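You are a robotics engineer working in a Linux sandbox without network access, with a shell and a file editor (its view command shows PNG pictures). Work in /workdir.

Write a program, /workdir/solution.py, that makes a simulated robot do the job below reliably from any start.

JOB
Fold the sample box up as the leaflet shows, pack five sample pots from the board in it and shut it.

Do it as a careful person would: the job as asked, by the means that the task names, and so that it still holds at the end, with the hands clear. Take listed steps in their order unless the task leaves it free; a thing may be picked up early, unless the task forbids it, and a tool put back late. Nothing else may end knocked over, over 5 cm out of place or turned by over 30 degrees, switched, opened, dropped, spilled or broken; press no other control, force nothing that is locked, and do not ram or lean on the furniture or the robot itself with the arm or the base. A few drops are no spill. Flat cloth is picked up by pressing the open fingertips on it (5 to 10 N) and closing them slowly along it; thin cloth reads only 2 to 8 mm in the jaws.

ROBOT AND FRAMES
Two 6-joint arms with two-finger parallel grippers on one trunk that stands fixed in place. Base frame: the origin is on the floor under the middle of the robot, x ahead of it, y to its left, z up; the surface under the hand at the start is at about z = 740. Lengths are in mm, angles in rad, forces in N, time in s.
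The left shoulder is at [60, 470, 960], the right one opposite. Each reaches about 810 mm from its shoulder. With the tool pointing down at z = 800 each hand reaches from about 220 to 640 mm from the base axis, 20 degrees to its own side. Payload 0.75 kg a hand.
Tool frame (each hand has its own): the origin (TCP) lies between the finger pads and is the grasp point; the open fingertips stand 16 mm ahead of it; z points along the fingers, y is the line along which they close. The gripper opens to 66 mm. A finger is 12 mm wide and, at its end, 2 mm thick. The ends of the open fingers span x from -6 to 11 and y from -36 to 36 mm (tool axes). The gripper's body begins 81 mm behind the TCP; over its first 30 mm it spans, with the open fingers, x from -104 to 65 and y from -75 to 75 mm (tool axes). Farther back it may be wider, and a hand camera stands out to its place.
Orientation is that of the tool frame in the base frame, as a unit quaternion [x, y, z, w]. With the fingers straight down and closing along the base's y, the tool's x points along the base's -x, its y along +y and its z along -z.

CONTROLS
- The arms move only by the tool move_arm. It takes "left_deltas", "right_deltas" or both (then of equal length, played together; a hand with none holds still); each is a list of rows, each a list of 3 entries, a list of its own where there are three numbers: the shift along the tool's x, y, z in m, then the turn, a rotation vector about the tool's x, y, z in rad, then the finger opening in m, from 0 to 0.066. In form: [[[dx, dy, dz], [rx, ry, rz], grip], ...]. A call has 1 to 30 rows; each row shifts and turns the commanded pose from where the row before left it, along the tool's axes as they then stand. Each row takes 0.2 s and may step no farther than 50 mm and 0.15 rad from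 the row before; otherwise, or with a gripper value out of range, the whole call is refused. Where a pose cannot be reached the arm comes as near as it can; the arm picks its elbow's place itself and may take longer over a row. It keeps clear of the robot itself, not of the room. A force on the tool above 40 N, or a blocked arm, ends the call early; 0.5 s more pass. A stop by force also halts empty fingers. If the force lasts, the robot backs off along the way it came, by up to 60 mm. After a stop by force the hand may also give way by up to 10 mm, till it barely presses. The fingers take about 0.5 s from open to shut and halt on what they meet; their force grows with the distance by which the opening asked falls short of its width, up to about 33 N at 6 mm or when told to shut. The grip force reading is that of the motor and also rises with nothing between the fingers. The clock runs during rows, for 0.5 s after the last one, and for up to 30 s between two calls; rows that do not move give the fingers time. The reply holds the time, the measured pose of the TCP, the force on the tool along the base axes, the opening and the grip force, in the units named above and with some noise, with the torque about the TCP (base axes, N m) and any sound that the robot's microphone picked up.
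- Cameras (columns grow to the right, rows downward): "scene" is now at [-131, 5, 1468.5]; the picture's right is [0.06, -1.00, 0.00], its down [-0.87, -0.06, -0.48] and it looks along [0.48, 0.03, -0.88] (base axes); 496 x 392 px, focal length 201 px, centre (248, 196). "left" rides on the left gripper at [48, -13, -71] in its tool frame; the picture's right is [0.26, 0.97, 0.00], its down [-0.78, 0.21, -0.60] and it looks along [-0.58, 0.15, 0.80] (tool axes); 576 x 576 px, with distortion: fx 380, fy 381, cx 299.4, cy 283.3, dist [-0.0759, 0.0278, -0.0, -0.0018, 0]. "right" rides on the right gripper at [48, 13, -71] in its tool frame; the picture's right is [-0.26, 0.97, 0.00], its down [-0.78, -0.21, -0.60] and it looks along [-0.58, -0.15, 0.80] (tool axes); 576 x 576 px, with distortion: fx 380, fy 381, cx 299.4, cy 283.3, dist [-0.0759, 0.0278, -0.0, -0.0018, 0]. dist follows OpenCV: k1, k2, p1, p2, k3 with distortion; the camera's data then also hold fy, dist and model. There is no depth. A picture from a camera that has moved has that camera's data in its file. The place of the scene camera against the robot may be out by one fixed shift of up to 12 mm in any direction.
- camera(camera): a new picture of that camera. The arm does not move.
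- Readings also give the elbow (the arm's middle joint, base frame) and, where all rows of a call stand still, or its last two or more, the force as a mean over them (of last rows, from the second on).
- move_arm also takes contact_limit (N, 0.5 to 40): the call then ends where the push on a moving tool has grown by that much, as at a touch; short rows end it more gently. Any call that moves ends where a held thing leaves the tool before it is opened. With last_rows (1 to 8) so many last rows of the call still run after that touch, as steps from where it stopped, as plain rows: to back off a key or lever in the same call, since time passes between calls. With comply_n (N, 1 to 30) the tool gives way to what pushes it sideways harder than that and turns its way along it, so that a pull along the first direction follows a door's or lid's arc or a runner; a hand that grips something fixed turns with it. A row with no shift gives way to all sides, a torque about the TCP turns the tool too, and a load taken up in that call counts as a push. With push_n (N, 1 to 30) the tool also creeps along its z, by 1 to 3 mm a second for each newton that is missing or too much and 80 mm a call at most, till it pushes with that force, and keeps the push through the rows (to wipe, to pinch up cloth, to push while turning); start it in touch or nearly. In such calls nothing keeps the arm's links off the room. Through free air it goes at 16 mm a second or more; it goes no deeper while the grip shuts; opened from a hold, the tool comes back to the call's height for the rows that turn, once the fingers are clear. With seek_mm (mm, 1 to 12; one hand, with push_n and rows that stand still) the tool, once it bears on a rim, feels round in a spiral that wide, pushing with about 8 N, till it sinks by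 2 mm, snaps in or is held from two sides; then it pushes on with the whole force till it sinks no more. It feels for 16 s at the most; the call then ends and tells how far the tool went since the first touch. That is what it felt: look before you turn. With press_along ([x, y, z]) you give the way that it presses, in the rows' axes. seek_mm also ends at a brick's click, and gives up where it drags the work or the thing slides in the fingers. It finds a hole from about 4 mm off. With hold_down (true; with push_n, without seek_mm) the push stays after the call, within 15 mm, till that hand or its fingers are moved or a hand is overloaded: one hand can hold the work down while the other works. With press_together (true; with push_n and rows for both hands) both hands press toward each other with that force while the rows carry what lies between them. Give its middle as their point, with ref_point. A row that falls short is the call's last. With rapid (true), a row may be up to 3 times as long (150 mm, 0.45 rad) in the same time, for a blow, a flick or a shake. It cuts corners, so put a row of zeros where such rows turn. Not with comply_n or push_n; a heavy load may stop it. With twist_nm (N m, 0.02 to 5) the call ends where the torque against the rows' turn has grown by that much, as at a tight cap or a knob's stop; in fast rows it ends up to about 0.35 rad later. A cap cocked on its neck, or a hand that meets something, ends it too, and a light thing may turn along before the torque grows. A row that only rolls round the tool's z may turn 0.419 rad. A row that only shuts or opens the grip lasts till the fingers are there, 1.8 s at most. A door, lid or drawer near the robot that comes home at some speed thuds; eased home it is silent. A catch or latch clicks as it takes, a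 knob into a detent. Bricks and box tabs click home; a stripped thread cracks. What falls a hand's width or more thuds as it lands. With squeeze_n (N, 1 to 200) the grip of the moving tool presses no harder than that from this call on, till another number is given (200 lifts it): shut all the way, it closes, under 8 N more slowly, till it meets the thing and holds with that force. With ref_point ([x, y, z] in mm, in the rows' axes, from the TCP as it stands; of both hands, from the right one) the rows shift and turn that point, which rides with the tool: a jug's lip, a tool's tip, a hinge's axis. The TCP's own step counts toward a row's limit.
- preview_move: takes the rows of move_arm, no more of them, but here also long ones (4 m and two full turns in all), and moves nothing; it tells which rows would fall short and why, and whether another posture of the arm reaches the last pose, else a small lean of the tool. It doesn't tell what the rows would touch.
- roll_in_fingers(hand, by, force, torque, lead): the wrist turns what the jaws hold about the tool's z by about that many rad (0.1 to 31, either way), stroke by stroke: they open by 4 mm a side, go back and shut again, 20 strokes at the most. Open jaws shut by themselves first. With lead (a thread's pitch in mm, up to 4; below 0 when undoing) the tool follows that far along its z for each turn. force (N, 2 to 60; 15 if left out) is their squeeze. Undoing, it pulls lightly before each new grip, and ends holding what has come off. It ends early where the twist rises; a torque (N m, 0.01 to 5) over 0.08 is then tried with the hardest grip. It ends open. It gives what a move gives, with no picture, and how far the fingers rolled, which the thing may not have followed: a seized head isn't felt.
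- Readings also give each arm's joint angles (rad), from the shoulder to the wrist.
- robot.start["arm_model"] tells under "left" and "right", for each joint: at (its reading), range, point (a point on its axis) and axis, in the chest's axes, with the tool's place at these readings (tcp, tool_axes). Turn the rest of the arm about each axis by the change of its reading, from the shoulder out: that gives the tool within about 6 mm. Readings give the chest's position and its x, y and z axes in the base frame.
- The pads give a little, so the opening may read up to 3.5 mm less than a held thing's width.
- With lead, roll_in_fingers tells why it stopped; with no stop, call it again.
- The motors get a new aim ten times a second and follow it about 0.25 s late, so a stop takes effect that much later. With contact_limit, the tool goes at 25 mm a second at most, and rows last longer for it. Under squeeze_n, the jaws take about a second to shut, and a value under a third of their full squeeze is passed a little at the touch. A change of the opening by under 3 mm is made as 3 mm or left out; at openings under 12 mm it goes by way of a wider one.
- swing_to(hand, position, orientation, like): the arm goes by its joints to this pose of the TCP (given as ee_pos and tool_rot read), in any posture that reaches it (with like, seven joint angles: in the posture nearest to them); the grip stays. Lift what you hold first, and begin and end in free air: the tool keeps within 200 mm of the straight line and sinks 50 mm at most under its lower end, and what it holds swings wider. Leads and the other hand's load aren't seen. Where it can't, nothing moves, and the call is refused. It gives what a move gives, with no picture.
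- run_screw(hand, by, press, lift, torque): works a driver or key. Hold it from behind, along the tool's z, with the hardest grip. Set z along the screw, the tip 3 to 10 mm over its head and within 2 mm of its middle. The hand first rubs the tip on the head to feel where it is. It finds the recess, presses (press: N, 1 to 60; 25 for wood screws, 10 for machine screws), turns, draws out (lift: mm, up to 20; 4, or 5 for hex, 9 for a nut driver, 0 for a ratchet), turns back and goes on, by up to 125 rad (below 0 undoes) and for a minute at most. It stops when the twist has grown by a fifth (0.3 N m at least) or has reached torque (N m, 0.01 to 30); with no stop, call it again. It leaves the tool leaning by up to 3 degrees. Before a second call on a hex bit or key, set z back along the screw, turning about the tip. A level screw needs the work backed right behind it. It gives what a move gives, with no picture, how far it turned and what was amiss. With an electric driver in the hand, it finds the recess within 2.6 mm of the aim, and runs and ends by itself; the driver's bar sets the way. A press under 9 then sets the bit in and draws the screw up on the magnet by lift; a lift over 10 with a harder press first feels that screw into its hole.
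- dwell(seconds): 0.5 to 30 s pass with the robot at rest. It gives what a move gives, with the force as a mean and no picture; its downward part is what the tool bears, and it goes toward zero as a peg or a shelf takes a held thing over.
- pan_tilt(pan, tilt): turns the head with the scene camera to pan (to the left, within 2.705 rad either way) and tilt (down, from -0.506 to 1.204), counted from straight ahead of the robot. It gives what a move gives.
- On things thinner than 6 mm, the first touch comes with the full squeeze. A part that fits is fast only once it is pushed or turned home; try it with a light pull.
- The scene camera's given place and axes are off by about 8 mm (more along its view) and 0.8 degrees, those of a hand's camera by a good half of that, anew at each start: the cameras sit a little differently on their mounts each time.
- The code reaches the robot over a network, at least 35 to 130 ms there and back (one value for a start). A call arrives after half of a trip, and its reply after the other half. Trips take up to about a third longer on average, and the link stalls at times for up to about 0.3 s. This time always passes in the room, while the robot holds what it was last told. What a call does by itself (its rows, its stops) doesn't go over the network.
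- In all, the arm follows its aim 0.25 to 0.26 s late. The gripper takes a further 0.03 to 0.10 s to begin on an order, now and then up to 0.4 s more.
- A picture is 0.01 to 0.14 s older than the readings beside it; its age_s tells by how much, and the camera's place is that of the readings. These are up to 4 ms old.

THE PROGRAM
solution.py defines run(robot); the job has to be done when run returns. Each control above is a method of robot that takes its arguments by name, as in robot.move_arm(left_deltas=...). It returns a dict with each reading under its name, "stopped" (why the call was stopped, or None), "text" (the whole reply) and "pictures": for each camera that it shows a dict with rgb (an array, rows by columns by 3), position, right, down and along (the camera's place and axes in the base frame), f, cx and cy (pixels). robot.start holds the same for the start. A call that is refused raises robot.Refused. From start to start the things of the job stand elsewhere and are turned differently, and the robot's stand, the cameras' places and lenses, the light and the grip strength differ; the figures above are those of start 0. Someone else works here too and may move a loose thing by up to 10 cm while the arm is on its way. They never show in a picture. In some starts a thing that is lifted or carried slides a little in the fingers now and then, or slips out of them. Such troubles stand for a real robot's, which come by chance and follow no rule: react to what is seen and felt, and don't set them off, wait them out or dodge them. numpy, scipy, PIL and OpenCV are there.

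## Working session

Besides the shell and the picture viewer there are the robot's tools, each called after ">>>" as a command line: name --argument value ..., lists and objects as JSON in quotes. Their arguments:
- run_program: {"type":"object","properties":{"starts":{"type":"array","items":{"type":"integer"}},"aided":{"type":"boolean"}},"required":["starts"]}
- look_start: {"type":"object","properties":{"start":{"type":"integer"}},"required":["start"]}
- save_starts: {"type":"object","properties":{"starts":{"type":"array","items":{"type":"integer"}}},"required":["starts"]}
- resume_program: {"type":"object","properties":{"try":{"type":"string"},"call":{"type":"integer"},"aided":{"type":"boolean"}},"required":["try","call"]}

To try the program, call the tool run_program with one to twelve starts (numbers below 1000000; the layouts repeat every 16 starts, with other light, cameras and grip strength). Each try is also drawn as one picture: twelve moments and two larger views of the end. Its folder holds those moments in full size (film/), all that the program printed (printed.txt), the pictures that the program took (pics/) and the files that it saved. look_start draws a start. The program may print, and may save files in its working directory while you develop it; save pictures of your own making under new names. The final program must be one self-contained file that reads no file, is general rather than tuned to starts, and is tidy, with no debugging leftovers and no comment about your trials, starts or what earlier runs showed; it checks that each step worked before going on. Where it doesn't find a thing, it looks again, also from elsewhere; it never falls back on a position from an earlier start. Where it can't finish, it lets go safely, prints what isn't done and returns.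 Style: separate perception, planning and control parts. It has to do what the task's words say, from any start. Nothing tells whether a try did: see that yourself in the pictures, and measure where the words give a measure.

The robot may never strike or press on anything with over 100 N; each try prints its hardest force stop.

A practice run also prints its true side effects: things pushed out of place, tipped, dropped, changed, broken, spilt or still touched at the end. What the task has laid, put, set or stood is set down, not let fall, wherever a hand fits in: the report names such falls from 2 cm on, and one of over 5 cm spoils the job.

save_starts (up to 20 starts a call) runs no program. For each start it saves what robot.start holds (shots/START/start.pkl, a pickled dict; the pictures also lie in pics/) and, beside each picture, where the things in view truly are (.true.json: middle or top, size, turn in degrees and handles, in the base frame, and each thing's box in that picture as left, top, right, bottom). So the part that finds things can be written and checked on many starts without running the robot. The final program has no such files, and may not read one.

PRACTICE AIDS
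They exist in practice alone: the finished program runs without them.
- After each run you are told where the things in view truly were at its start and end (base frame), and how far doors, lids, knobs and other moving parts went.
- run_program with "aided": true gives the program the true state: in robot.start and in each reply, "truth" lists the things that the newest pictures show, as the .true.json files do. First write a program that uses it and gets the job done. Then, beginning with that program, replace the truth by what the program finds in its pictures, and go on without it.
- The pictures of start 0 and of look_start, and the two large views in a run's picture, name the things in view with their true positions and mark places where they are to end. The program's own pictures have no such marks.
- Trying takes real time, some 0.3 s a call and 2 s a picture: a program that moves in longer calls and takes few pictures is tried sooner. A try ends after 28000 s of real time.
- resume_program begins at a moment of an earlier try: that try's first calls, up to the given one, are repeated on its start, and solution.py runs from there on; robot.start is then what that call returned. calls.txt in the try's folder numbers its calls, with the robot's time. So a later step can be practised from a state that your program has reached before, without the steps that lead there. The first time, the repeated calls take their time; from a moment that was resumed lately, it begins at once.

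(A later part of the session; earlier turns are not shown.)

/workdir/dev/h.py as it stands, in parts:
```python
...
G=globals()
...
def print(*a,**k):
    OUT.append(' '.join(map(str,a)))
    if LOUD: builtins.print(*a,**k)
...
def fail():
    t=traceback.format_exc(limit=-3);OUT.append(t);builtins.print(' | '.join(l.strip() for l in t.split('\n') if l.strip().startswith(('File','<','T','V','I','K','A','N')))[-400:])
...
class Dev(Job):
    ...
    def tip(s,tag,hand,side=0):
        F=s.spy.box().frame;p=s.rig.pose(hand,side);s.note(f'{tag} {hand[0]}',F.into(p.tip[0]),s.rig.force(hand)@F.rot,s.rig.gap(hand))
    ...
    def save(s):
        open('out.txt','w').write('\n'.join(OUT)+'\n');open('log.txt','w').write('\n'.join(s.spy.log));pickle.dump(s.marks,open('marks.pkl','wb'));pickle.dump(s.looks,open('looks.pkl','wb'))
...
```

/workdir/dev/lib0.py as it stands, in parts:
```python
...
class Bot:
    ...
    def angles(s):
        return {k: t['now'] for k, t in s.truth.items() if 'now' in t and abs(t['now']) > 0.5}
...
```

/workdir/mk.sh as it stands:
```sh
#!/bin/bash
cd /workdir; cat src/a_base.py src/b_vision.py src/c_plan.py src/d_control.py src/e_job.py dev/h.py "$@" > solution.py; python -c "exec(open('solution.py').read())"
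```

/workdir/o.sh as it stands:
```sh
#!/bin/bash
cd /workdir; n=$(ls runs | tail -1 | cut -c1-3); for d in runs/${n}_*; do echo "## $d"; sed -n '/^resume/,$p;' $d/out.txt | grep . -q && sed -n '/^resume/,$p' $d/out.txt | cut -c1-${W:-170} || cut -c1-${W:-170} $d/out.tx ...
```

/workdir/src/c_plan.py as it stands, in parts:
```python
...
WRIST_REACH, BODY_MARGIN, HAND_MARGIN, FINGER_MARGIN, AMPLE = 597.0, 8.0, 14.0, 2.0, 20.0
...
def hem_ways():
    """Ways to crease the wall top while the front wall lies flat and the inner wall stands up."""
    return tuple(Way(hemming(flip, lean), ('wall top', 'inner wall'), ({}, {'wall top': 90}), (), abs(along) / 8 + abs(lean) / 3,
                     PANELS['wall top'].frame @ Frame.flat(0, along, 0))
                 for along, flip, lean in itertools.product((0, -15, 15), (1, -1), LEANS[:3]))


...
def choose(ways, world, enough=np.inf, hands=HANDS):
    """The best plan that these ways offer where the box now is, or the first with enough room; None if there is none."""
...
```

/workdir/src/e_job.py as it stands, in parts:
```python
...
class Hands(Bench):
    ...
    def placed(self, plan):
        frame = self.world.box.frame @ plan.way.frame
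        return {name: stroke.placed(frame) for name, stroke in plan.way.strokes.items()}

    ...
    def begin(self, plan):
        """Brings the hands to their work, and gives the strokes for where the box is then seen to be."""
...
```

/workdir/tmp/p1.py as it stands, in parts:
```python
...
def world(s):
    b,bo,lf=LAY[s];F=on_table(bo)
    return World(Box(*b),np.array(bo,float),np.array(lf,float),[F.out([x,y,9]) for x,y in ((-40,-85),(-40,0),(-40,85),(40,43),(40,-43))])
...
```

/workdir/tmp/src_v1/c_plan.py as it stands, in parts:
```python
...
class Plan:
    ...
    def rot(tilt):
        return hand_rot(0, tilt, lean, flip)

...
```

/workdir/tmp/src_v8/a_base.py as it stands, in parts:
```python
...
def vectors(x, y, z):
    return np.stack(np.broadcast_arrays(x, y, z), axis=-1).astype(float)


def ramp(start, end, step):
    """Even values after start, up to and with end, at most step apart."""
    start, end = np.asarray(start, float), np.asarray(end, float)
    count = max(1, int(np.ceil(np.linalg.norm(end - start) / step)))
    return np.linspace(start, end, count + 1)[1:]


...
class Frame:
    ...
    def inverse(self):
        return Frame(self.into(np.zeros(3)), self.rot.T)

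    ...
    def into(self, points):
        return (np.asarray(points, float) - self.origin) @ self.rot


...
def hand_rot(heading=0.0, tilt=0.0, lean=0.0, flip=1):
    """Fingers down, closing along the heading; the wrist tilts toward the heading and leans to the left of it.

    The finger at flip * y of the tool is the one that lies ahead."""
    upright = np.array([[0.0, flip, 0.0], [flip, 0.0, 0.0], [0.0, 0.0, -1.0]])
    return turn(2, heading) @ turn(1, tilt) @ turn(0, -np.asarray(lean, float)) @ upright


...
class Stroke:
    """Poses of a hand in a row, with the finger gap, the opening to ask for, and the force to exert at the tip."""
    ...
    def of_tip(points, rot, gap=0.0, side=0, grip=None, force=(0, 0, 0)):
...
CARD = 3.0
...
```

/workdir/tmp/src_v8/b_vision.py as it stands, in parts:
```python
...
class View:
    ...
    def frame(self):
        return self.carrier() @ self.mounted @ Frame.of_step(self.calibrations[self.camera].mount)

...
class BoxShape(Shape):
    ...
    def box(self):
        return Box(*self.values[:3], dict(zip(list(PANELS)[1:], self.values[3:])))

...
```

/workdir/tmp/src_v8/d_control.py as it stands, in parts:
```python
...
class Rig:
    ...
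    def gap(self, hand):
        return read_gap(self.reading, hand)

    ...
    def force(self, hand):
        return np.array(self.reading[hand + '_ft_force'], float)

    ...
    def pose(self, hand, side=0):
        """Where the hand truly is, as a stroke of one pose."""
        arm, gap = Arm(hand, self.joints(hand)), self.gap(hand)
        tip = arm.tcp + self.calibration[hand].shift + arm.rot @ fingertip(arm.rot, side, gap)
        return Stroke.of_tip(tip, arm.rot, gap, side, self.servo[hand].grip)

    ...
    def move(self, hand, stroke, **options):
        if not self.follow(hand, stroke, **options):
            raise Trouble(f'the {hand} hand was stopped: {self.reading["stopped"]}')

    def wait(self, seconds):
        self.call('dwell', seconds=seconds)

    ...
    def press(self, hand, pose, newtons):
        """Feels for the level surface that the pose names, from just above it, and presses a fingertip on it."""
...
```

>>> run_program --starts '[0,4,6,9,12]' --aided true

```text
start 0: the program ran to its end; ended at 323 s after 135 calls; force stops 1, the hardest at 40 N; side effects: none; picture: runs/092_start0/film.png
truly, at the start (base frame, mm): sample box middle [409.0, 206.0, 741.0], turned -19.0 degrees; sample pot middle [424.0, -297.0, 761.0], turned -157.0 degrees; sample box inside top [409.0, 208.0, 743.0], turned -19.0 degrees; sample pot middle [445.0, -215.0, 761.0], turned 169.0 degrees; sample pot middle [357.0, -236.0, 761.0], turned -174.0 degrees; sample pot middle [467.0, -133.0, 761.0], turned 135.0 degrees; sample pot middle [378.0, -154.0, 761.0], turned 152.0 degrees; board middle [406.0, -205.0, 744.0], turned 165.0 degrees; sample box inner wall middle [360.0, 60.0, 741.0], turned to -0.0 degrees (shut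 90.0, open 0.0); sample box left front ear middle [258.0, 151.0, 741.0], turned to -0.0 degrees (shut 90.0, open 0.0); sample box wall top middle [369.0, 86.0, 741.0], turned to -0.0 degrees (shut 90.0, open 0.0); sample box front wall middle [377.0, 112.0, 741.0], turned to -0.0 degrees (shut 90.0, open 0.0); sample box left side middle [289.0, 246.0, 741.0], turned to 0.0 degrees (shut 90.0, open 0.0); sample box right front ear middle [497.0, 71.0, 741.0], turned to -0.0 degrees (shut 90.0, open 0.0); sample box right side middle [529.0, 166.0, 741.0], turned to 0.0 degrees (shut 90.0, open 0.0); sample box left back ear middle [321.0, 339.0, 741.0], turned to 0.0 degrees (shut 90.0, open 0.0)
truly, at the end (base frame, mm): sample box middle [386.0, 294.0, 742.0], turned -21.0 degrees; sample pot middle [424.0, -297.0, 761.0], turned -157.0 degrees; sample box inside top [387.0, 295.0, 743.0], turned -21.0 degrees; sample pot middle [445.0, -215.0, 761.0], turned 169.0 degrees; sample pot middle [357.0, -236.0, 761.0], turned -174.0 degrees; sample pot middle [467.0, -133.0, 761.0], turned 135.0 degrees; sample pot middle [378.0, -154.0, 761.0], turned 152.0 degrees; sample box inner wall middle [338.0, 170.0, 767.0], turned to 70.2 degrees (shut 90.0, open 0.0); sample box wall top middle [340.0, 176.0, 742.0], turned to 12.1 degrees (shut 90.0, open 0.0); sample box front wall middle [350.0, 202.0, 742.0], turned to -0.1 degrees (shut 90.0, open 0.0); sample box right front ear middle [467.0, 155.0, 742.0], turned to 0.0 degrees (shut 90.0, open 0.0); sample box left front ear middle [233.0, 247.0, 742.0], turned to 0.0 degrees (shut 90.0, open 0.0); sample box right side middle [504.0, 248.0, 742.0], turned to 0.0 degrees (shut 90.0, open 0.0); sample box left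 side middle [269.0, 340.0, 742.0], turned to 0.0 degrees (shut 90.0, open 0.0); sample box back wall middle [422.0, 386.0, 742.0], turned to 0.0 degrees (shut 90.0, open 0.0); sample box right back ear middle [539.0, 339.0, 742.0], turned to 1.2 degrees (shut 90.0, open 0.0)
truly, parts that move: sample box inner wall turns from 90 (shut) to 0 (open) degrees: -0 at the start, -0 to 119.7 on the way, 70.2 at the end; sample box left front ear turns from 90 (shut) to 0 (open) degrees: -0 at the start, -0.2 to 0.1 on the way, 0 at the end; sample box wall top turns from 90 (shut) to 0 (open) degrees: -0 at the start, -0.7 to 30.1 on the way, 12.1 at the end; sample box front wall turns from 90 (shut) to 0 (open) degrees: -0 at the start, -0.3 to -0 on the way, -0.1 at the end; sample box left side turns from 90 (shut) to 0 (open) degrees: 0 at the start, 0 to 0 on the way, 0 at the end; sample box right front ear turns from 90 (shut) to 0 (open) degrees: -0 at the start, -0.2 to -0 on the way, 0 at the end; sample box right side turns from 90 (shut) to 0 (open) degrees: 0 at the start, 0 to 0 on the way, 0 at the end; sample box left back ear turns from 90 (shut) to 0 (open) degrees: 0 at the start, 0 to 1.3 on the way, 1.3 at the end
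Traceback (most recent call last): | File "solution.py", line 2478, in recover | File "solution.py", line 2431, in fold | File "solution.py", line 2249, in fold_hem | <run_path>.Trouble: the wall top has not come along

start 4: the program ran to its end; ended at 244 s after 104 calls; force stops 0; side effects: sample box inner is still touched; picture: runs/092_start4/film.png
truly, at the start (base frame, mm): sample box middle [350.0, 170.0, 741.0], turned -4.0 degrees; sample pot middle [398.0, -191.0, 761.0], turned 113.0 degrees; sample box inside top [350.0, 171.0, 743.0], turned -4.0 degrees; sample pot middle [347.0, -258.0, 761.0], turned 147.0 degrees; sample pot middle [295.0, -326.0, 761.0], turned -179.0 degrees; sample pot middle [257.0, -244.0, 761.0], turned 164.0 degrees; sample pot middle [309.0, -176.0, 761.0], turned 130.0 degrees; sample box inner wall middle [339.0, 16.0, 741.0], turned to -0.0 degrees (shut 90.0, open 0.0); sample box wall top middle [341.0, 43.0, 741.0], turned to -0.0 degrees (shut 90.0, open 0.0); sample box front wall middle [343.0, 71.0, 741.0], turned to -0.0 degrees (shut 90.0, open 0.0); sample box right front ear middle [468.0, 61.0, 741.0], turned to -0.0 degrees (shut 90.0, open 0.0); sample box left front ear middle [217.0, 80.0, 741.0], turned to -0.0 degrees (shut 90.0, open 0.0); sample box right side middle [476.0, 160.0, 741.0], turned to 0.0 degrees (shut 90.0, open 0.0); board middle [315.0, -234.0, 744.0], turned 143.0 degrees; sample box left side middle [224.0, 179.0, 741.0], turned to 0.0 degrees (shut 90.0, open 0.0); sample box back wall middle [358.0, 268.0, 741.0], turned to -0.0 degrees (shut 90.0, open 0.0)
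truly, at the end (base frame, mm): sample box middle [342.0, 311.0, 742.0], turned -7.0 degrees; sample pot middle [398.0, -191.0, 761.0], turned 113.0 degrees; sample box inside top [343.0, 312.0, 743.0], turned -7.0 degrees; sample pot middle [347.0, -258.0, 761.0], turned 147.0 degrees; sample pot middle [295.0, -326.0, 761.0], turned -179.0 degrees; sample pot middle [257.0, -244.0, 761.0], turned 164.0 degrees; sample pot middle [309.0, -176.0, 761.0], turned 130.0 degrees; sample box inner wall middle [325.0, 158.0, 741.0], turned to 0.2 degrees (shut 90.0, open 0.0); sample box wall top middle [328.0, 185.0, 741.0], turned to -0.1 degrees (shut 90.0, open 0.0); sample box front wall middle [331.0, 213.0, 742.0], turned to -0.2 degrees (shut 90.0, open 0.0); sample box right front ear middle [456.0, 197.0, 742.0], turned to 0.0 degrees (shut 90.0, open 0.0); sample box right side middle [468.0, 296.0, 742.0], turned to 0.0 degrees (shut 90.0, open 0.0); sample box left side middle [217.0, 325.0, 742.0], turned to 0.0 degrees (shut 90.0, open 0.0); sample box back wall middle [354.0, 409.0, 742.0], turned to 0.0 degrees (shut 90.0, open 0.0); sample box right back ear middle [479.0, 394.0, 742.0], turned to 0.0 degrees (shut 90.0, open 0.0); sample box left back ear middle [229.0, 423.0, 742.0], turned to 0.0 degrees (shut 90.0, open 0.0)
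truly, parts that move: sample box inner wall turns from 90 (shut) to 0 (open) degrees: -0 at the start, -0 to 1.2 on the way, 0.2 at the end; sample box wall top turns from 90 (shut) to 0 (open) degrees: -0 at the start, -0.2 to 0.1 on the way, -0.1 at the end; sample box front wall turns from 90 (shut) to 0 (open) degrees: -0 at the start, -0.2 to -0 on the way, -0.2 at the end; sample box right front ear turns from 90 (shut) to 0 (open) degrees: -0 at the start, -0 to -0 on the way, 0 at the end; sample box left front ear turns from 90 (shut) to 0 (open) degrees: -0 at the start, -0 to -0 on the way, 0 at the end; sample box right side turns from 90 (shut) to 0 (open) degrees: 0 at the start, 0 to 0 on the way, 0 at the end; sample box left side turns from 90 (shut) to 0 (open) degrees: 0 at the start, 0 to 0 on the way, 0 at the end; sample box back wall turns from 90 (shut) to 0 (open) degrees: -0 at the start, -0 to -0 on the way, 0 at the end
Traceback (most recent call last): | File "solution.py", line 2431, in fold | File "solution.py", line 2210, in fold_flap | File "solution.py", line 2205, in prise | <run_path>.Trouble: the edge keeps slipping off the finger

start 6: the program ran to its end; ended at 245 s after 98 calls; force stops 0; side effects: none; picture: runs/092_start6/film.png
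truly, at the start (base frame, mm): sample box middle [370.0, 232.0, 741.0], turned -65.0 degrees; sample pot middle [491.0, -49.0, 761.0], turned -165.0 degrees; sample box inside top [371.0, 233.0, 743.0], turned -65.0 degrees; sample pot middle [404.0, -22.0, 761.0], turned 178.0 degrees; sample pot middle [506.0, -132.0, 761.0], turned -131.0 degrees; sample pot middle [420.0, -105.0, 761.0], turned -148.0 degrees; sample pot middle [475.0, 35.0, 761.0], turned 161.0 degrees; sample box right front ear middle [333.0, 76.0, 741.0], turned to -0.0 degrees (shut 90.0, open 0.0); sample box front wall middle [280.0, 190.0, 741.0], turned to -0.0 degrees (shut 90.0, open 0.0); sample box wall top middle [255.0, 178.0, 741.0], turned to -0.0 degrees (shut 90.0, open 0.0); sample box inner wall middle [230.0, 167.0, 741.0], turned to -0.0 degrees (shut 90.0, open 0.0); sample box right side middle [424.0, 118.0, 741.0], turned to 0.0 degrees (shut 90.0, open 0.0); sample box left front ear middle [225.0, 304.0, 741.0], turned to -0.0 degrees (shut 90.0, open 0.0); sample box right back ear middle [512.0, 161.0, 741.0], turned to 0.0 degrees (shut 90.0, open 0.0); sample box back wall middle [459.0, 275.0, 741.0], turned to -0.0 degrees (shut 90.0, open 0.0); sample box left side middle [316.0, 346.0, 741.0], turned to 0.0 degrees (shut 90.0, open 0.0)
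truly, at the end (base frame, mm): sample box middle [459.0, 249.0, 742.0], turned -64.0 degrees; sample pot middle [491.0, -49.0, 761.0], turned -165.0 degrees; sample box inside top [460.0, 249.0, 743.0], turned -64.0 degrees; sample pot middle [404.0, -22.0, 761.0], turned 178.0 degrees; sample pot middle [506.0, -132.0, 761.0], turned -131.0 degrees; sample pot middle [420.0, -105.0, 761.0], turned -148.0 degrees; sample pot middle [475.0, 35.0, 761.0], turned 161.0 degrees; sample box left front ear middle [314.0, 317.0, 742.0], turned to 0.0 degrees (shut 90.0, open 0.0); sample box left side middle [403.0, 362.0, 742.0], turned to 0.3 degrees (shut 90.0, open 0.0)
truly, parts that move: sample box right front ear turns from 90 (shut) to 0 (open) degrees: -0 at the start, -0 to 0.1 on the way, 0.1 at the end; sample box front wall turns from 90 (shut) to 0 (open) degrees: -0 at the start, -0.5 to 1.6 on the way, -0 at the end; sample box wall top turns from 90 (shut) to 0 (open) degrees: -0 at the start, -2.3 to 92.5 on the way, 53 at the end; sample box inner wall turns from 90 (shut) to 0 (open) degrees: -0 at the start, -0 to 70.9 on the way, 40.2 at the end; sample box right side turns from 90 (shut) to 0 (open) degrees: 0 at the start, 0 to 0.1 on the way, 0 at the end; sample box left front ear turns from 90 (shut) to 0 (open) degrees: -0 at the start, -0 to -0 on the way, 0 at the end; sample box right back ear turns from 90 (shut) to 0 (open) degrees: 0 at the start, 0 to 0.1 on the way, 0.1 at the end; sample box back wall turns from 90 (shut) to 0 (open) degrees: -0 at the start, -0 to 0.1 on the way, 0 at the end

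start 9: the program ran to its end; ended at 114 s after 43 calls; force stops 0; side effects: none; picture: runs/092_start9/film.png
truly, at the start (base frame, mm): sample box middle [344.0, 172.0, 741.0], turned -68.0 degrees; sample pot middle [455.0, -207.0, 761.0], turned -122.0 degrees; sample box inside top [346.0, 172.0, 743.0], turned -68.0 degrees; sample pot middle [426.0, -127.0, 761.0], turned -156.0 degrees; sample pot middle [397.0, -47.0, 761.0], turned 170.0 degrees; sample pot middle [336.0, -115.0, 761.0], turned -173.0 degrees; sample pot middle [365.0, -194.0, 761.0], turned -139.0 degrees; sample box right side middle [391.0, 55.0, 741.0], turned to 0.0 degrees (shut 90.0, open 0.0); sample box front wall middle [253.0, 135.0, 741.0], turned to -0.0 degrees (shut 90.0, open 0.0); sample box right front ear middle [298.0, 18.0, 741.0], turned to -0.0 degrees (shut 90.0, open 0.0); sample box wall top middle [227.0, 125.0, 741.0], turned to -0.0 degrees (shut 90.0, open 0.0); sample box inner wall middle [201.0, 115.0, 741.0], turned to -0.0 degrees (shut 90.0, open 0.0); sample box back wall middle [436.0, 208.0, 741.0], turned to -0.0 degrees (shut 90.0, open 0.0); sample box right back ear middle [482.0, 91.0, 741.0], turned to 0.0 degrees (shut 90.0, open 0.0); sample box left side middle [298.0, 289.0, 741.0], turned to 0.0 degrees (shut 90.0, open 0.0); sample box left front ear middle [205.0, 252.0, 741.0], turned to -0.0 degrees (shut 90.0, open 0.0)
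truly, at the end (base frame, mm): sample box middle [344.0, 172.0, 741.0], turned -68.0 degrees; sample pot middle [455.0, -207.0, 761.0], turned -122.0 degrees; sample box inside top [346.0, 172.0, 743.0], turned -68.0 degrees; sample pot middle [426.0, -127.0, 761.0], turned -156.0 degrees; sample pot middle [397.0, -47.0, 761.0], turned 170.0 degrees; sample pot middle [336.0, -115.0, 761.0], turned -173.0 degrees; sample pot middle [365.0, -194.0, 761.0], turned -139.0 degrees; sample box back wall middle [436.0, 208.0, 741.0], turned to -0.0 degrees (shut 90.0, open 0.0); sample box left side middle [298.0, 289.0, 741.0], turned to 0.0 degrees (shut 90.0, open 0.0); sample box left back ear middle [389.0, 325.0, 741.0], turned to 0.0 degrees (shut 90.0, open 0.0); sample box front wall middle [253.0, 135.0, 741.0], turned to -0.0 degrees (shut 90.0, open 0.0); sample box wall top middle [227.0, 125.0, 741.0], turned to -0.0 degrees (shut 90.0, open 0.0); sample box left front ear middle [205.0, 252.0, 741.0], turned to -0.0 degrees (shut 90.0, open 0.0); sample box right side middle [391.0, 55.0, 741.0], turned to 0.0 degrees (shut 90.0, open 0.0); sample box lid middle [523.0, 243.0, 741.0], turned to -0.0 degrees (shut 90.0, open 0.0); sample box right back ear middle [482.0, 91.0, 741.0], turned to 0.0 degrees (shut 90.0, open 0.0)
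truly, parts that move: sample box right side turns from 90 (shut) to 0 (open) degrees: 0 at the start, 0 to 0 on the way, 0 at the end; sample box front wall turns from 90 (shut) to 0 (open) degrees: -0 at the start, -0 to -0 on the way, -0 at the end; sample box right front ear turns from 90 (shut) to 0 (open) degrees: -0 at the start, -0 to -0 on the way, -0 at the end; sample box wall top turns from 90 (shut) to 0 (open) degrees: -0 at the start, -0 to -0 on the way, -0 at the end; sample box inner wall turns from 90 (shut) to 0 (open) degrees: -0 at the start, -0 to -0 on the way, -0 at the end; sample box back wall turns from 90 (shut) to 0 (open) degrees: -0 at the start, -0 to -0 on the way, -0 at the end; sample box right back ear turns from 90 (shut) to 0 (open) degrees: 0 at the start, 0 to 0 on the way, 0 at the end; sample box left side turns from 90 (shut) to 0 (open) degrees: 0 at the start, 0 to 0 on the way, 0 at the end
Traceback (most recent call last): | File "solution.py", line 2478, in recover | File "solution.py", line 2429, in fold | File "solution.py", line 2499, in next_step | <run_path>.Trouble: the inner wall cannot be reached

start 12: the program ran to its end; ended at 283 s after 105 calls; force stops 0; side effects: none; picture: runs/092_start12/film.png
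truly, at the start (base frame, mm): sample box middle [336.0, 204.0, 741.0], turned -102.0 degrees; sample pot middle [415.0, -126.0, 761.0], turned 168.0 degrees; sample box inside top [337.0, 203.0, 743.0], turned -102.0 degrees; sample pot middle [552.0, -64.0, 761.0], turned 117.0 degrees; sample pot middle [462.0, -55.0, 761.0], turned 134.0 degrees; sample pot middle [458.0, -205.0, 761.0], turned -175.0 degrees; sample pot middle [505.0, -134.0, 761.0], turned 151.0 degrees; sample box right side middle [310.0, 80.0, 741.0], turned to 0.0 degrees (shut 90.0, open 0.0); sample box right back ear middle [407.0, 61.0, 741.0], turned to 0.0 degrees (shut 90.0, open 0.0); sample box back wall middle [432.0, 184.0, 741.0], turned to -0.0 degrees (shut 90.0, open 0.0); sample box right front ear middle [213.0, 100.0, 741.0], turned to -0.0 degrees (shut 90.0, open 0.0); sample box front wall middle [239.0, 223.0, 741.0], turned to -0.0 degrees (shut 90.0, open 0.0); sample box wall top middle [211.0, 229.0, 741.0], turned to -0.0 degrees (shut 90.0, open 0.0); sample box inner wall middle [185.0, 234.0, 741.0], turned to -0.0 degrees (shut 90.0, open 0.0); board middle [472.0, -112.0, 744.0], turned 147.0 degrees; sample box right lid wing middle [504.0, 51.0, 741.0], turned to 0.0 degrees (shut 90.0, open 0.0)
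truly, at the end (base frame, mm): sample box middle [536.0, 179.0, 742.0], turned -103.0 degrees; sample pot middle [415.0, -126.0, 761.0], turned 168.0 degrees; sample box inside top [537.0, 178.0, 743.0], turned -103.0 degrees; sample pot middle [552.0, -64.0, 761.0], turned 117.0 degrees; sample pot middle [462.0, -55.0, 761.0], turned 134.0 degrees; sample pot middle [458.0, -205.0, 761.0], turned -175.0 degrees; sample pot middle [505.0, -134.0, 761.0], turned 151.0 degrees
truly, parts that move: sample box right side turns from 90 (shut) to 0 (open) degrees: 0 at the start, 0 to 0.1 on the way, 0.1 at the end; sample box right back ear turns from 90 (shut) to 0 (open) degrees: 0 at the start, 0 to 0.1 on the way, 0.1 at the end; sample box back wall turns from 90 (shut) to 0 (open) degrees: -0 at the start, -0 to -0 on the way, 0 at the end; sample box right front ear turns from 90 (shut) to 0 (open) degrees: -0 at the start, -0 to 0.1 on the way, 0.1 at the end; sample box front wall turns from 90 (shut) to 0 (open) degrees: -0 at the start, -0.1 to -0 on the way, -0 at the end; sample box wall top turns from 90 (shut) to 0 (open) degrees: -0 at the start, -0.7 to 82.5 on the way, 47.1 at the end; sample box inner wall turns from 90 (shut) to 0 (open) degrees: -0 at the start, -0 to 77.6 on the way, 43.9 at the end; sample box right lid wing turns from 90 (shut) to 0 (open) degrees: 0 at the start, 0 to 0 on the way, 0 at the end
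```

```bash
cd /workdir; X='views\|survey' W=110 ./o.sh
```

```text
## runs/092_start0
   station [374.1 260.  -18.1] | 409,206,-19 
   fit 39 l 0 0.86 [0.8 0.1 0.7] 
   fit 47 l 54 0.96 [ 0.9 -1.   0.2] 
  plan inner wall left 17 2.75
== before inner wall call 47 t 114 377,253,-20 
   fit 50 l 0 0.91 [-0.6 -0.5  0. ] 
   seat 0.9 | 377,253,-20 
   rock -7.4 -10.9 | 378,254,-21 
   rock -7.7 -10.9 | 378,256,-21 
   TROUBLE the edge keeps slipping off the finger | 378,258,-21 
   fit 66 l 54 0.97 [0.4 0.3 0.6] 
   fit 69 l 54 0.97 [0.7 0.6 0.4] 
   fit 72 l 54 0.95 [ 1.2 -0.6  0.4] 
   found 0.0 | 378,258,-21 
  plan inner wall left 15 0.0
== before inner wall' call 72 t 167 378,258,-21 
   fit 76 l 0 0.90 [-1.  -0.2  0.5] 
   seat 0.5 | 378,258,-21 
   rock -1.4 -4.3 | 378,258,-21 WT:3 IW:36
   rock -2.4 -1.3 | 378,259,-21 IW:54
   the flap is no 2.0 | 378,258,-21 WT:7 IW:50
   the flap has l 2.0 | 378,258,-21 WT:9 IW:69
   fit 97 l 54 0.96 [ 0.3 -0.7  1. ] 
== inner wall call 97 t 229 378,258,-21 WT:0 IW:38
  plan wall top left 17 0.0
== before wall top call 97 t 229 378,258,-21 
   fit 100 l 0 0.70 [0.5 1.2 0.7] 
   the fingers do 15.5 | 378,257,-21 WT:10 IW:69
   first hem 8.2 | 379,260,-21 WT:30 IW:93
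      104 move_arm l [335.7 139.  759.3] F[-5.  5. 30.] g15.5 13
      105 move_arm l [344.  150.2 762.3] F[ 0. -1. 23.] g8.2 15
      106 move_arm l [343.3 149.7 761.9] F[-2. -0.  2.] g2.0 6
   STOP 106 move_arm stopped in row 1 (left hand): the force on the tool passed its limit at 40 N (the reading
   TROUBLE the left hand was stopped: stopped in row 1 (left hand): the force on the tool passed its limit at 
   fit 111 l 54 0.97 [0.2 0.2 0.2] WT:-13 IW:-9
   fit 114 l 54 0.96 [1.  0.3 0. ] WT:-13 IW:-9
   fit 117 l 54 0.96 [ 0.6 -0.9  0.1] WT:-13 IW:-9
   found 21.0 | 385,287,-21 WT:13 IW:53
  plan wall top left 16 1.875
== before wall top' call 117 t 268 385,287,-21 
   fit 121 l 0 0.74 [-0.5  1.5  0.5] WT:+9 IW:-11
   the fingers do 15.5 | 385,285,-21 WT:16 IW:68
   first hem 6.3 | 386,290,-22 IW:103
   drawn 1.7 | 385,290,-22 IW:113
   shut 6.3 | 386,293,-21 IW:72
   hem 1.7 | 386,293,-21 WT:12 IW:118
   shut 5.9 | 386,293,-21 IW:78
   hem 1.7 | 386,293,-21 IW:120
   TROUBLE the wall top has not come along | 386,294,-21 IW:70
Traceback (most recent call last):
  File "solution.py", line 2478, in recover
    raise trouble
  File "solution.py", line 2431, in fold
    getattr(self, 'fold_' + step.kind)(plan, step)
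    ~~~~~~~~~~~~~~~~~~~~~~~~~~~~~~~~~~^^^^^^^^^^^^
  File "solution.py", line 2249, in fold_hem
    raise Trouble('the wall top has not come along')
<run_path>.Trouble: the wall top has not come along

## runs/092_start12
   station [ 532.1  188.3 -101.2] | 336,204,-102 
   fit 41 l 0 0.90 [-7.7  3.1  0.5] 
   fit 49 l 54 0.95 [-7.7  4.7  0.7] 
  plan inner wall left 7 6.75
== before inner wall call 49 t 124 526,186,-103 
   fit 52 l 0 0.95 [-7.8  3.   0.7] 
   seat 1.1 | 526,186,-103 
   seat 0.7 | 526,186,-103 
   rock -4.1 -4.5 | 524,186,-103 WT:3 IW:37
   rock -1.6 -0.4 | 527,185,-103 IW:52
   the flap is no 2.8 | 530,180,-104 WT:7 IW:48
   the flap has l 2.0 | 530,180,-104 IW:72
   fit 77 l 54 0.96 [-7.1  3.6  0.8] 
== inner wall call 77 t 193 529,181,-104 WT:-0 IW:40
  plan wall top left 12 4.0
== before wall top call 77 t 193 529,181,-104 
   fit 81 l 0 0.75 [-7.1  1.5  0.4] 
   the fingers do 13.5 | 527,182,-104 WT:9 IW:73
   first hem 9.0 | 527,182,-104 WT:64 IW:68
   drawn 1.8 | 530,181,-103 WT:54 IW:78
   shut 5.8 | 533,179,-103 WT:37 IW:49
   hem 4.8 | 533,179,-103 WT:74 IW:64
   shut 6.2 | 533,179,-103 WT:41 IW:44
   hem 4.8 | 533,179,-103 WT:76 IW:63
   shut 6.0 | 533,179,-103 WT:43 IW:44
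   hem 4.5 | 533,179,-103 WT:80 IW:59
   shut 5.8 | 532,179,-103 WT:45 IW:44
   hem 5.0 | 532,179,-103 WT:82 IW:51
   fit 104 l 54 0.90 [-5.8  2.5 -0.1] 
== wall top call 104 t 277 536,179,-103 WT:47 IW:44
## runs/092_start4
   station [357.6 309.1  -4.3] | 350,170,-4 
   fit 41 l 0 0.82 [ 8.4  1.  -0.4] 
   fit 49 l 54 0.96 [5.4 1.6 0.1] 
   station [346.4 302.6  -4.9] | 353,277,-5 
   fit 52 l 0 0.82 [7.3 1.4 0.2] 
   fit 60 l 54 0.97 [5.8 1.  0.5] 
   TROUBLE the inner wall cannot be reached | 341,299,-6 
   fit 63 l 54 0.96 [5.7 1.3 0.5] 
   found | 341,299,-6 
  plan inner wall left 17 2.75
== before inner wall call 63 t 143 341,299,-6 
   fit 66 l 0 0.91 [6.2 1.5 0.4] 
   seat 0.3 | 341,299,-6 
   rock -8.2 -11.9 | 341,302,-6 
   rock -8.7 -11.1 | 342,302,-6 
   TROUBLE the edge keeps slipping off the finger | 342,305,-6 
   fit 82 l 54 0.95 [ 5.8  1.6 -0.1] 
   fit 86 l 54 0.95 [ 5.7  1.4 -0.4] 
   fit 89 l 54 0.92 [ 6.7  0.5 -0.3] 
   found 0.0 | 342,305,-6 
  plan inner wall left 20 0.0
== before inner wall' call 89 t 205 342,305,-6 
   fit 92 l 0 0.89 [ 6.4  1.5 -0.2] 
   seat 0.4 | 342,305,-6 
   rock -8.0 -10.7 | 342,307,-7 
   rock -7.1 -10.4 | 342,309,-7 
   TROUBLE the edge keeps slipping off the finger | 342,311,-7 
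Traceback (most recent call last):
  File "solution.py", line 2431, in fold
    getattr(self, 'fold_' + step.kind)(plan, step)
    ~~~~~~~~~~~~~~~~~~~~~~~~~~~~~~~~~~^^^^^^^^^^^^
  File "solution.py", line 2210, in fold_flap
    self.prise(plan, strokes, self.world.box.angles[step.panels[0]])
    ~~~~~~~~~~^^^^^^^^^^^^^^^^^^^^^^^^^^^^^^^^^^^^^^^^^^^^^^^^^^^^^^
  File "solution.py", line 2205, in prise
    raise Trouble('the edge keeps slipping off the finger')
<run_path>.Trouble: the edge keeps slipping off the finger

## runs/092_start6
   station [460.8 246.4 -65.2] | 370,232,-65 
   fit 41 l 0 0.88 [ 0.7 -3.7 -0.5] 
   fit 49 l 54 0.96 [ 1.2 -3.9 -0.2] 
  plan inner wall left 2 10.75
== before inner wall call 49 t 118 455,248,-64 
   fit 52 l 0 0.88 [ 0.5 -3.9 -0.3] 
   seat 0.8 | 455,248,-64 
   rock -5.5 -12.1 | 453,248,-64 WT:-2 IW:3
   rock -7.9 -6.2 | 453,247,-64 WT:3 IW:38
   rock -1.5 -1.2 | 452,246,-64 IW:56
   the flap is no 1.8 | 456,247,-64 WT:8 IW:50
   the flap has l 1.8 | 456,245,-64 FW:2 WT:10 IW:68
   fit 77 l 54 0.91 [ 1.8 -5.1 -0.3] 
== inner wall call 77 t 187 456,245,-64 FW:-0 WT:1 IW:38
  plan wall top left 17 0.0
== before wall top call 77 t 187 456,245,-64 
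   fit 80 l 0 0.66 [ 2.  -2.6  0.3] 
   the fingers do 15.7 | 455,245,-64 WT:10 IW:69
   first hem 8.8 | 455,245,-64 WT:61
   drawn 3.1 | 457,246,-63 WT:62 IW:71
   shut 6.3 | 457,246,-63 WT:40 IW:44
   hem 3.8 | 457,246,-63 WT:90 IW:48
   shut 5.6 | 458,246,-64 WT:50 IW:40
   hem 3.8 | 458,246,-64 WT:92 IW:46
   fit 97 l 54 0.86 [ 3.4 -5.1 -0.4] 
== wall top call 97 t 239 459,249,-64 WT:53 IW:40
## runs/092_start9
   station | 344,172,-68 
   station | 344,172,-68 
   TROUBLE the inner wall cannot be reached | 344,172,-68 
   fit 40 l 54 0.96 [-5.4  1.2  0. ] 
   found | 344,172,-68 
   station | 344,172,-68 
   station | 344,172,-68 
   TROUBLE the inner wall cannot be reached | 344,172,-68 
   fit 43 l 54 0.96 [-5.6  1.2  0. ] 
   found | 344,172,-68 
   station | 344,172,-68 
   station | 344,172,-68 
   TROUBLE the inner wall cannot be reached | 344,172,-68 
Traceback (most recent call last):
  File "solution.py", line 2478, in recover
    raise trouble
  File "solution.py", line 2429, in fold
    plan, step = self.next_step(self.agenda([*groups, *later]))
                 ~~~~~~~~~~~~~~^^^^^^^^^^^^^^^^^^^^^^^^^^^^^^^^
  File "solution.py", line 2499, in next_step
    raise Trouble(f'the {agenda[0][0].name} cannot be reached')
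<run_path>.Trouble: the inner wall cannot be reached
```

```bash
cd /workdir; cat > dev/x11.py <<'EOF'
def run(robot):
    j=Dev(robot);rig=j.rig
    try:
        G['HEM_ANCHOR']=XA
        plan=choose(hem_ways(),j.world,AMPLE-5);hand=plan.hand;st=j.begin(plan);F=j.world.box.frame@plan.way.frame;t0=j.spy.box().frame@plan.way.frame
        flip=int(np.sign(plan.way.strokes['anchor'].rot[0][0,1]))
        def log(tag):
            b=j.spy.box();now=b.frame@plan.way.frame;Fn=F@t0.inverse()@now
            print(f"  {tag:6s} gap {rig.gap(hand):4.1f} WT {b.angles['wall top']:3.0f} IW {b.angles['inner wall']:3.0f} box {t0.into(now.origin)[0]:4.1f} in",Fn.into(rig.pose(hand,flip).tip[0])[[0,2]],'out',Fn.into(rig.pose(hand,-flip).tip[0])[[0,2]],'F',(rig.force(hand)@F.rot).round())
        rig.move(hand,st['descend']);rig.press(hand,st['anchor'],18);log('anchor')
        rig.move(hand,st['close'],squeeze_n=S1);log('close')
        for rows in np.array_split(np.arange(len(st['first hem'])),5): rig.move(hand,st['first hem'][rows]);log('first')
        rig.move(hand,st['draw'],squeeze_n=30);log('draw')
        for k in range(2):
            rig.move(hand,st['ease']);log('ease');rig.move(hand,st['shut']);log('shut');rig.move(hand,st['hem']);rig.wait(3);log('hem')
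        rig.move(hand,st['ease']+st['leave']);log('end')
    except Exception: fail()
    finally: j.save()
XA,S1=8.0,8
EOF
./mk.sh dev/x11.py
```

```text
(no output)
```

>>> resume_program --try "092_start0" --call 97 --aided true

```text
start 0: the program ran to its end; ended at 281 s after 22 calls; force stops 0; side effects: none; picture: runs/093_start0/film.png
truly, at the start (base frame, mm): sample box middle [409.0, 206.0, 741.0], turned -19.0 degrees; sample pot middle [424.0, -297.0, 761.0], turned -157.0 degrees; sample box inside top [409.0, 208.0, 743.0], turned -19.0 degrees; sample pot middle [445.0, -215.0, 761.0], turned 169.0 degrees; sample pot middle [357.0, -236.0, 761.0], turned -174.0 degrees; sample pot middle [467.0, -133.0, 761.0], turned 135.0 degrees; sample pot middle [378.0, -154.0, 761.0], turned 152.0 degrees; board middle [406.0, -205.0, 744.0], turned 165.0 degrees; sample box inner wall middle [360.0, 60.0, 741.0], turned to -0.0 degrees (shut 90.0, open 0.0); sample box left front ear middle [258.0, 151.0, 741.0], turned to -0.0 degrees (shut 90.0, open 0.0); sample box wall top middle [369.0, 86.0, 741.0], turned to -0.0 degrees (shut 90.0, open 0.0); sample box front wall middle [377.0, 112.0, 741.0], turned to -0.0 degrees (shut 90.0, open 0.0); sample box left side middle [289.0, 246.0, 741.0], turned to 0.0 degrees (shut 90.0, open 0.0); sample box right front ear middle [497.0, 71.0, 741.0], turned to -0.0 degrees (shut 90.0, open 0.0); sample box right side middle [529.0, 166.0, 741.0], turned to 0.0 degrees (shut 90.0, open 0.0); sample box left back ear middle [321.0, 339.0, 741.0], turned to 0.0 degrees (shut 90.0, open 0.0)
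truly, at the end (base frame, mm): sample box middle [384.0, 274.0, 742.0], turned -21.0 degrees; sample pot middle [424.0, -297.0, 761.0], turned -157.0 degrees; sample box inside top [384.0, 276.0, 743.0], turned -21.0 degrees; sample pot middle [445.0, -215.0, 761.0], turned 169.0 degrees; sample pot middle [357.0, -236.0, 761.0], turned -174.0 degrees; sample pot middle [467.0, -133.0, 761.0], turned 135.0 degrees; sample pot middle [378.0, -154.0, 761.0], turned 152.0 degrees; sample box inner wall middle [335.0, 147.0, 765.0], turned to 67.5 degrees (shut 90.0, open 0.0); sample box wall top middle [339.0, 156.0, 742.0], turned to 7.2 degrees (shut 90.0, open 0.0); sample box front wall middle [349.0, 182.0, 742.0], turned to -0.8 degrees (shut 90.0, open 0.0); sample box right front ear middle [466.0, 136.0, 742.0], turned to 0.0 degrees (shut 90.0, open 0.0); sample box left front ear middle [230.0, 225.0, 742.0], turned to 0.0 degrees (shut 90.0, open 0.0); sample box right side middle [502.0, 229.0, 742.0], turned to 0.0 degrees (shut 90.0, open 0.0); sample box left side middle [266.0, 319.0, 742.0], turned to 0.0 degrees (shut 90.0, open 0.0); sample box back wall middle [419.0, 366.0, 742.0], turned to 0.1 degrees (shut 90.0, open 0.0); sample box right back ear middle [536.0, 321.0, 742.0], turned to 0.1 degrees (shut 90.0, open 0.0)
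truly, parts that move: sample box inner wall turns from 90 (shut) to 0 (open) degrees: -0 at the start, -0 to 124.4 on the way, 67.5 at the end; sample box left front ear turns from 90 (shut) to 0 (open) degrees: -0 at the start, -0 to -0 on the way, 0 at the end; sample box wall top turns from 90 (shut) to 0 (open) degrees: -0 at the start, -0.7 to 24.1 on the way, 7.2 at the end; sample box front wall turns from 90 (shut) to 0 (open) degrees: -0 at the start, -2.6 to -0 on the way, -0.8 at the end; sample box left side turns from 90 (shut) to 0 (open) degrees: 0 at the start, 0 to 0 on the way, 0 at the end; sample box right front ear turns from 90 (shut) to 0 (open) degrees: -0 at the start, -0 to -0 on the way, 0 at the end; sample box right side turns from 90 (shut) to 0 (open) degrees: 0 at the start, 0 to 0 on the way, 0 at the end; sample box left back ear turns from 90 (shut) to 0 (open) degrees: 0 at the start, 0 to 0 on the way, 0 at the end
```

```bash
cd /workdir; W=120 ./o.sh
```

```text
## runs/093_start0
resume before wall top 229.4 229.5
   fit 100 l 0 0.70 [0.5 1.3 0.7] 
  anchor gap 66.0 WT   0 IW  38 box  0.0 in [7.8 3. ] out [-58.1   6.2] F [ 1.  3. 30.]
  close  gap 26.4 WT   7 IW  60 box  0.0 in [7.8 2.8] out [-18.5   0.8] F [ 2.  6. 27.]
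  first  gap 16.8 WT  12 IW  76 box  0.0 in [7.8 3.1] out [-8.9  4.4] F [-1. -1. 16.]
  first  gap 16.2 WT  14 IW  82 box  0.0 in [7.7 3.3] out [-8.  7.] F [ 1. -1. 18.]
  first  gap 15.5 WT  14 IW  93 box  0.0 in [8.1 3.3] out [-6.3  9.1] F [ 0.  1. 20.]
  first  gap  9.9 WT   7 IW 114 box  0.0 in [5.  3.5] out [-3.4  8.6] F [ 0.  0. 24.]
  first  gap  6.9 WT   2 IW 117 box  4.1 in [-2.4  3.6] out [-7.7  8. ] F [-3. -1. 23.]
  draw   gap  2.0 WT   5 IW 124 box  3.2 in [-2.5  4. ] out [-4.   5.3] F [-4. -1. 22.]
  ease   gap 24.4 WT   0 IW  68 box  8.6 in [-3.6  2.9] out [-27.8   0.4] F [ 1.  6. 17.]
  shut   gap  4.3 WT   0 IW  80 box  8.6 in [-4.3  2.7] out [-8.6  2.3] F [-3. -2. 15.]
  hem    gap  1.7 WT  24 IW 104 box  9.5 in [-4.   5.1] out [-5.3  6.2] F [ 2.  1. 28.]
  ease   gap 22.4 WT   4 IW  68 box  9.5 in [-5.1  3. ] out [-27.4   0.8] F [-1.  5. 17.]
  shut   gap  4.0 WT   4 IW  76 box  8.9 in [-4.8  3.1] out [-8.8  2.7] F [-1.  0. 13.]
  hem    gap  1.7 WT  22 IW 107 box  9.8 in [-4.1  4.9] out [-5.4  6. ] F [ 1.  1. 29.]
  end    gap 39.6 WT   7 IW  68 box 17.1 in [ 1.8 79.8] out [-37.6  75.6] F [-0. -0. -3.]
```

```bash
cd /workdir; cat > dev/x11.py <<'EOF'
def run(robot):
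    j=Dev(robot);rig=j.rig
    try:
        plan=choose(hem_ways(),j.world,AMPLE-5);hand=plan.hand;st=j.begin(plan);F=j.world.box.frame@plan.way.frame;t0=j.spy.box().frame@plan.way.frame
        r0=plan.way.strokes['anchor'].rot[0];flip=int(np.sign(r0[0,1]));lean=float(np.round(np.degrees(np.arcsin(-r0[1,2]))))
        def Fn(): return F@t0.inverse()@j.spy.box().frame@plan.way.frame
        def log(tag):
            b=j.spy.box();now=b.frame@plan.way.frame
            print(f"  {tag:6s} gap {rig.gap(hand):4.1f} WT {b.angles['wall top']:3.0f} IW {b.angles['inner wall']:3.0f} box {t0.into(now.origin)[0]:4.1f} in",Fn().into(rig.pose(hand,flip).tip[0])[[0,2]],'out',Fn().into(rig.pose(hand,-flip).tip[0])[[0,2]],'F',(rig.force(hand)@F.rot).round(),rig.reading[hand+'_grip_force'])
        def A(xa,tilts,gaps,grips,P,fr=None): return Stroke.of_tip(vectors(xa,0,CARD),hand_rot(0,tilts,lean,flip),gaps,flip,grips,-P*Z).placed(fr or F)
        rig.move(hand,st['descend'])
        XA=11;w=XA+8.2;P=20
        rig.press(hand,A(XA,3,66,66,0),18);log('anchor')
        gaps=np.r_[ramp(66,w,5),[w]*3]
        rig.move(hand,A(XA,np.interp(gaps,[w,40],[-6,1]),gaps,np.where(gaps>w,gaps,w-3),P),squeeze_n=30);log('close')
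        t=-6
        for k,t1 in enumerate((0,6,12,18,24,32,40)):
            g=max(w-3-3*((k+1)*2//3+0),0) if k<6 else 0
            rig.move(hand,A(XA,ramp(t,t1,3),max(g+3,7),g,P));t=t1;log(f't{t1} g{g:.0f}')
        rig.move(hand,A(XA,np.linspace(40,-6,9),np.linspace(9,21,9),np.linspace(12,24,9),10));log('ease')
    except Exception: fail()
    finally: j.save()
EOF
./mk.sh dev/x11.py
```

```text
(no output)
```

>>> resume_program --try "092_start0" --call 97 --aided true

```text
start 0: the program ran to its end; ended at 251 s after 15 calls; force stops 0; side effects: sample box roll is still touched; picture: runs/094_start0/film.png
truly, at the start (base frame, mm): sample box middle [409.0, 206.0, 741.0], turned -19.0 degrees; sample pot middle [424.0, -297.0, 761.0], turned -157.0 degrees; sample box inside top [409.0, 208.0, 743.0], turned -19.0 degrees; sample pot middle [445.0, -215.0, 761.0], turned 169.0 degrees; sample pot middle [357.0, -236.0, 761.0], turned -174.0 degrees; sample pot middle [467.0, -133.0, 761.0], turned 135.0 degrees; sample pot middle [378.0, -154.0, 761.0], turned 152.0 degrees; board middle [406.0, -205.0, 744.0], turned 165.0 degrees; sample box inner wall middle [360.0, 60.0, 741.0], turned to -0.0 degrees (shut 90.0, open 0.0); sample box left front ear middle [258.0, 151.0, 741.0], turned to -0.0 degrees (shut 90.0, open 0.0); sample box wall top middle [369.0, 86.0, 741.0], turned to -0.0 degrees (shut 90.0, open 0.0); sample box front wall middle [377.0, 112.0, 741.0], turned to -0.0 degrees (shut 90.0, open 0.0); sample box left side middle [289.0, 246.0, 741.0], turned to 0.0 degrees (shut 90.0, open 0.0); sample box right front ear middle [497.0, 71.0, 741.0], turned to -0.0 degrees (shut 90.0, open 0.0); sample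 box right side middle [529.0, 166.0, 741.0], turned to 0.0 degrees (shut 90.0, open 0.0); sample box left back ear middle [321.0, 339.0, 741.0], turned to 0.0 degrees (shut 90.0, open 0.0)
truly, at the end (base frame, mm): sample box middle [381.0, 268.0, 742.0], turned -21.0 degrees; sample pot middle [424.0, -297.0, 761.0], turned -157.0 degrees; sample box inside top [382.0, 269.0, 743.0], turned -21.0 degrees; sample pot middle [445.0, -215.0, 761.0], turned 169.0 degrees; sample pot middle [357.0, -236.0, 761.0], turned -174.0 degrees; sample pot middle [467.0, -133.0, 761.0], turned 135.0 degrees; sample pot middle [378.0, -154.0, 761.0], turned 152.0 degrees; sample box inner wall middle [331.0, 136.0, 763.0], turned to 62.4 degrees (shut 90.0, open 0.0); sample box wall top middle [336.0, 149.0, 741.0], turned to 0.1 degrees (shut 90.0, open 0.0); sample box front wall middle [346.0, 175.0, 741.0], turned to -0.0 degrees (shut 90.0, open 0.0); sample box right front ear middle [464.0, 130.0, 742.0], turned to 0.0 degrees (shut 90.0, open 0.0); sample box left front ear middle [228.0, 219.0, 742.0], turned to 0.0 degrees (shut 90.0, open 0.0); sample box right side middle [499.0, 223.0, 742.0], turned to 0.0 degrees (shut 90.0, open 0.0); sample box left side middle [263.0, 313.0, 742.0], turned to 0.0 degrees (shut 90.0, open 0.0); sample box back wall middle [416.0, 360.0, 742.0], turned to 0.0 degrees (shut 90.0, open 0.0); sample box right back ear middle [534.0, 315.0, 742.0], turned to 0.0 degrees (shut 90.0, open 0.0)
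truly, parts that move: sample box inner wall turns from 90 (shut) to 0 (open) degrees: -0 at the start, -0 to 121.1 on the way, 62.4 at the end; sample box left front ear turns from 90 (shut) to 0 (open) degrees: -0 at the start, -0 to -0 on the way, 0 at the end; sample box wall top turns from 90 (shut) to 0 (open) degrees: -0 at the start, -0 to 14.5 on the way, 0.1 at the end; sample box front wall turns from 90 (shut) to 0 (open) degrees: -0 at the start, -0.1 to -0 on the way, -0 at the end; sample box left side turns from 90 (shut) to 0 (open) degrees: 0 at the start, 0 to 0 on the way, 0 at the end; sample box right front ear turns from 90 (shut) to 0 (open) degrees: -0 at the start, -0 to -0 on the way, 0 at the end; sample box right side turns from 90 (shut) to 0 (open) degrees: 0 at the start, 0 to 0 on the way, 0 at the end; sample box left back ear turns from 90 (shut) to 0 (open) degrees: 0 at the start, 0 to 0 on the way, 0 at the end
```

```bash
cd /workdir; W=120 ./o.sh
```

```text
## runs/094_start0
resume before wall top 229.4 229.5
   fit 100 l 0 0.70 [0.7 1.4 0.7] 
  anchor gap 65.7 WT   0 IW  38 box  0.0 in [10.1  3. ] out [-55.6   6.3] F [ 1.  1. 27.] 0.0
  close  gap 17.2 WT   9 IW  65 box  0.0 in [6.2 2.7] out [-10.9   0.9] F [ 1.  6. 27.] 3.5
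  t0 g16 gap 16.8 WT  11 IW  70 box  0.0 in [6.4 3.2] out [-10.4   3.2] F [-4. -3. 16.] 2.0
  t6 g13 gap 14.9 WT  14 IW  75 box  0.0 in [6.5 3.2] out [-8.4  4.8] F [-4. -4. 16.] 6.8
  t12 g10 gap 11.9 WT  14 IW  82 box  1.3 in [3.5 3.5] out [-8.1  5.9] F [-5. -4. 16.] 6.6
  t18 g10 gap 11.6 WT  14 IW  89 box  1.3 in [4.  3.8] out [-7.1  7.3] F [-3. -5. 15.] 5.6
  t24 g7 gap  8.2 WT  12 IW  96 box  2.2 in [0.4 3.4] out [-7.1  6.7] F [-3. -3. 21.] 3.5
  t32 g4 gap  5.6 WT  11 IW 110 box  2.2 in [-0.4  3.6] out [-5.2  6.6] F [-4. -3. 23.] 5.3
  t40 g0 gap  1.7 WT   8 IW 121 box  3.2 in [-3.3  4.1] out [-4.6  5.1] F [-4. -2. 22.] 32.9
  ease   gap 23.8 WT   0 IW  62 box 10.4 in [-4.8  2.9] out [-28.4   0.6] F [-0.  6. 17.] 0.0
```

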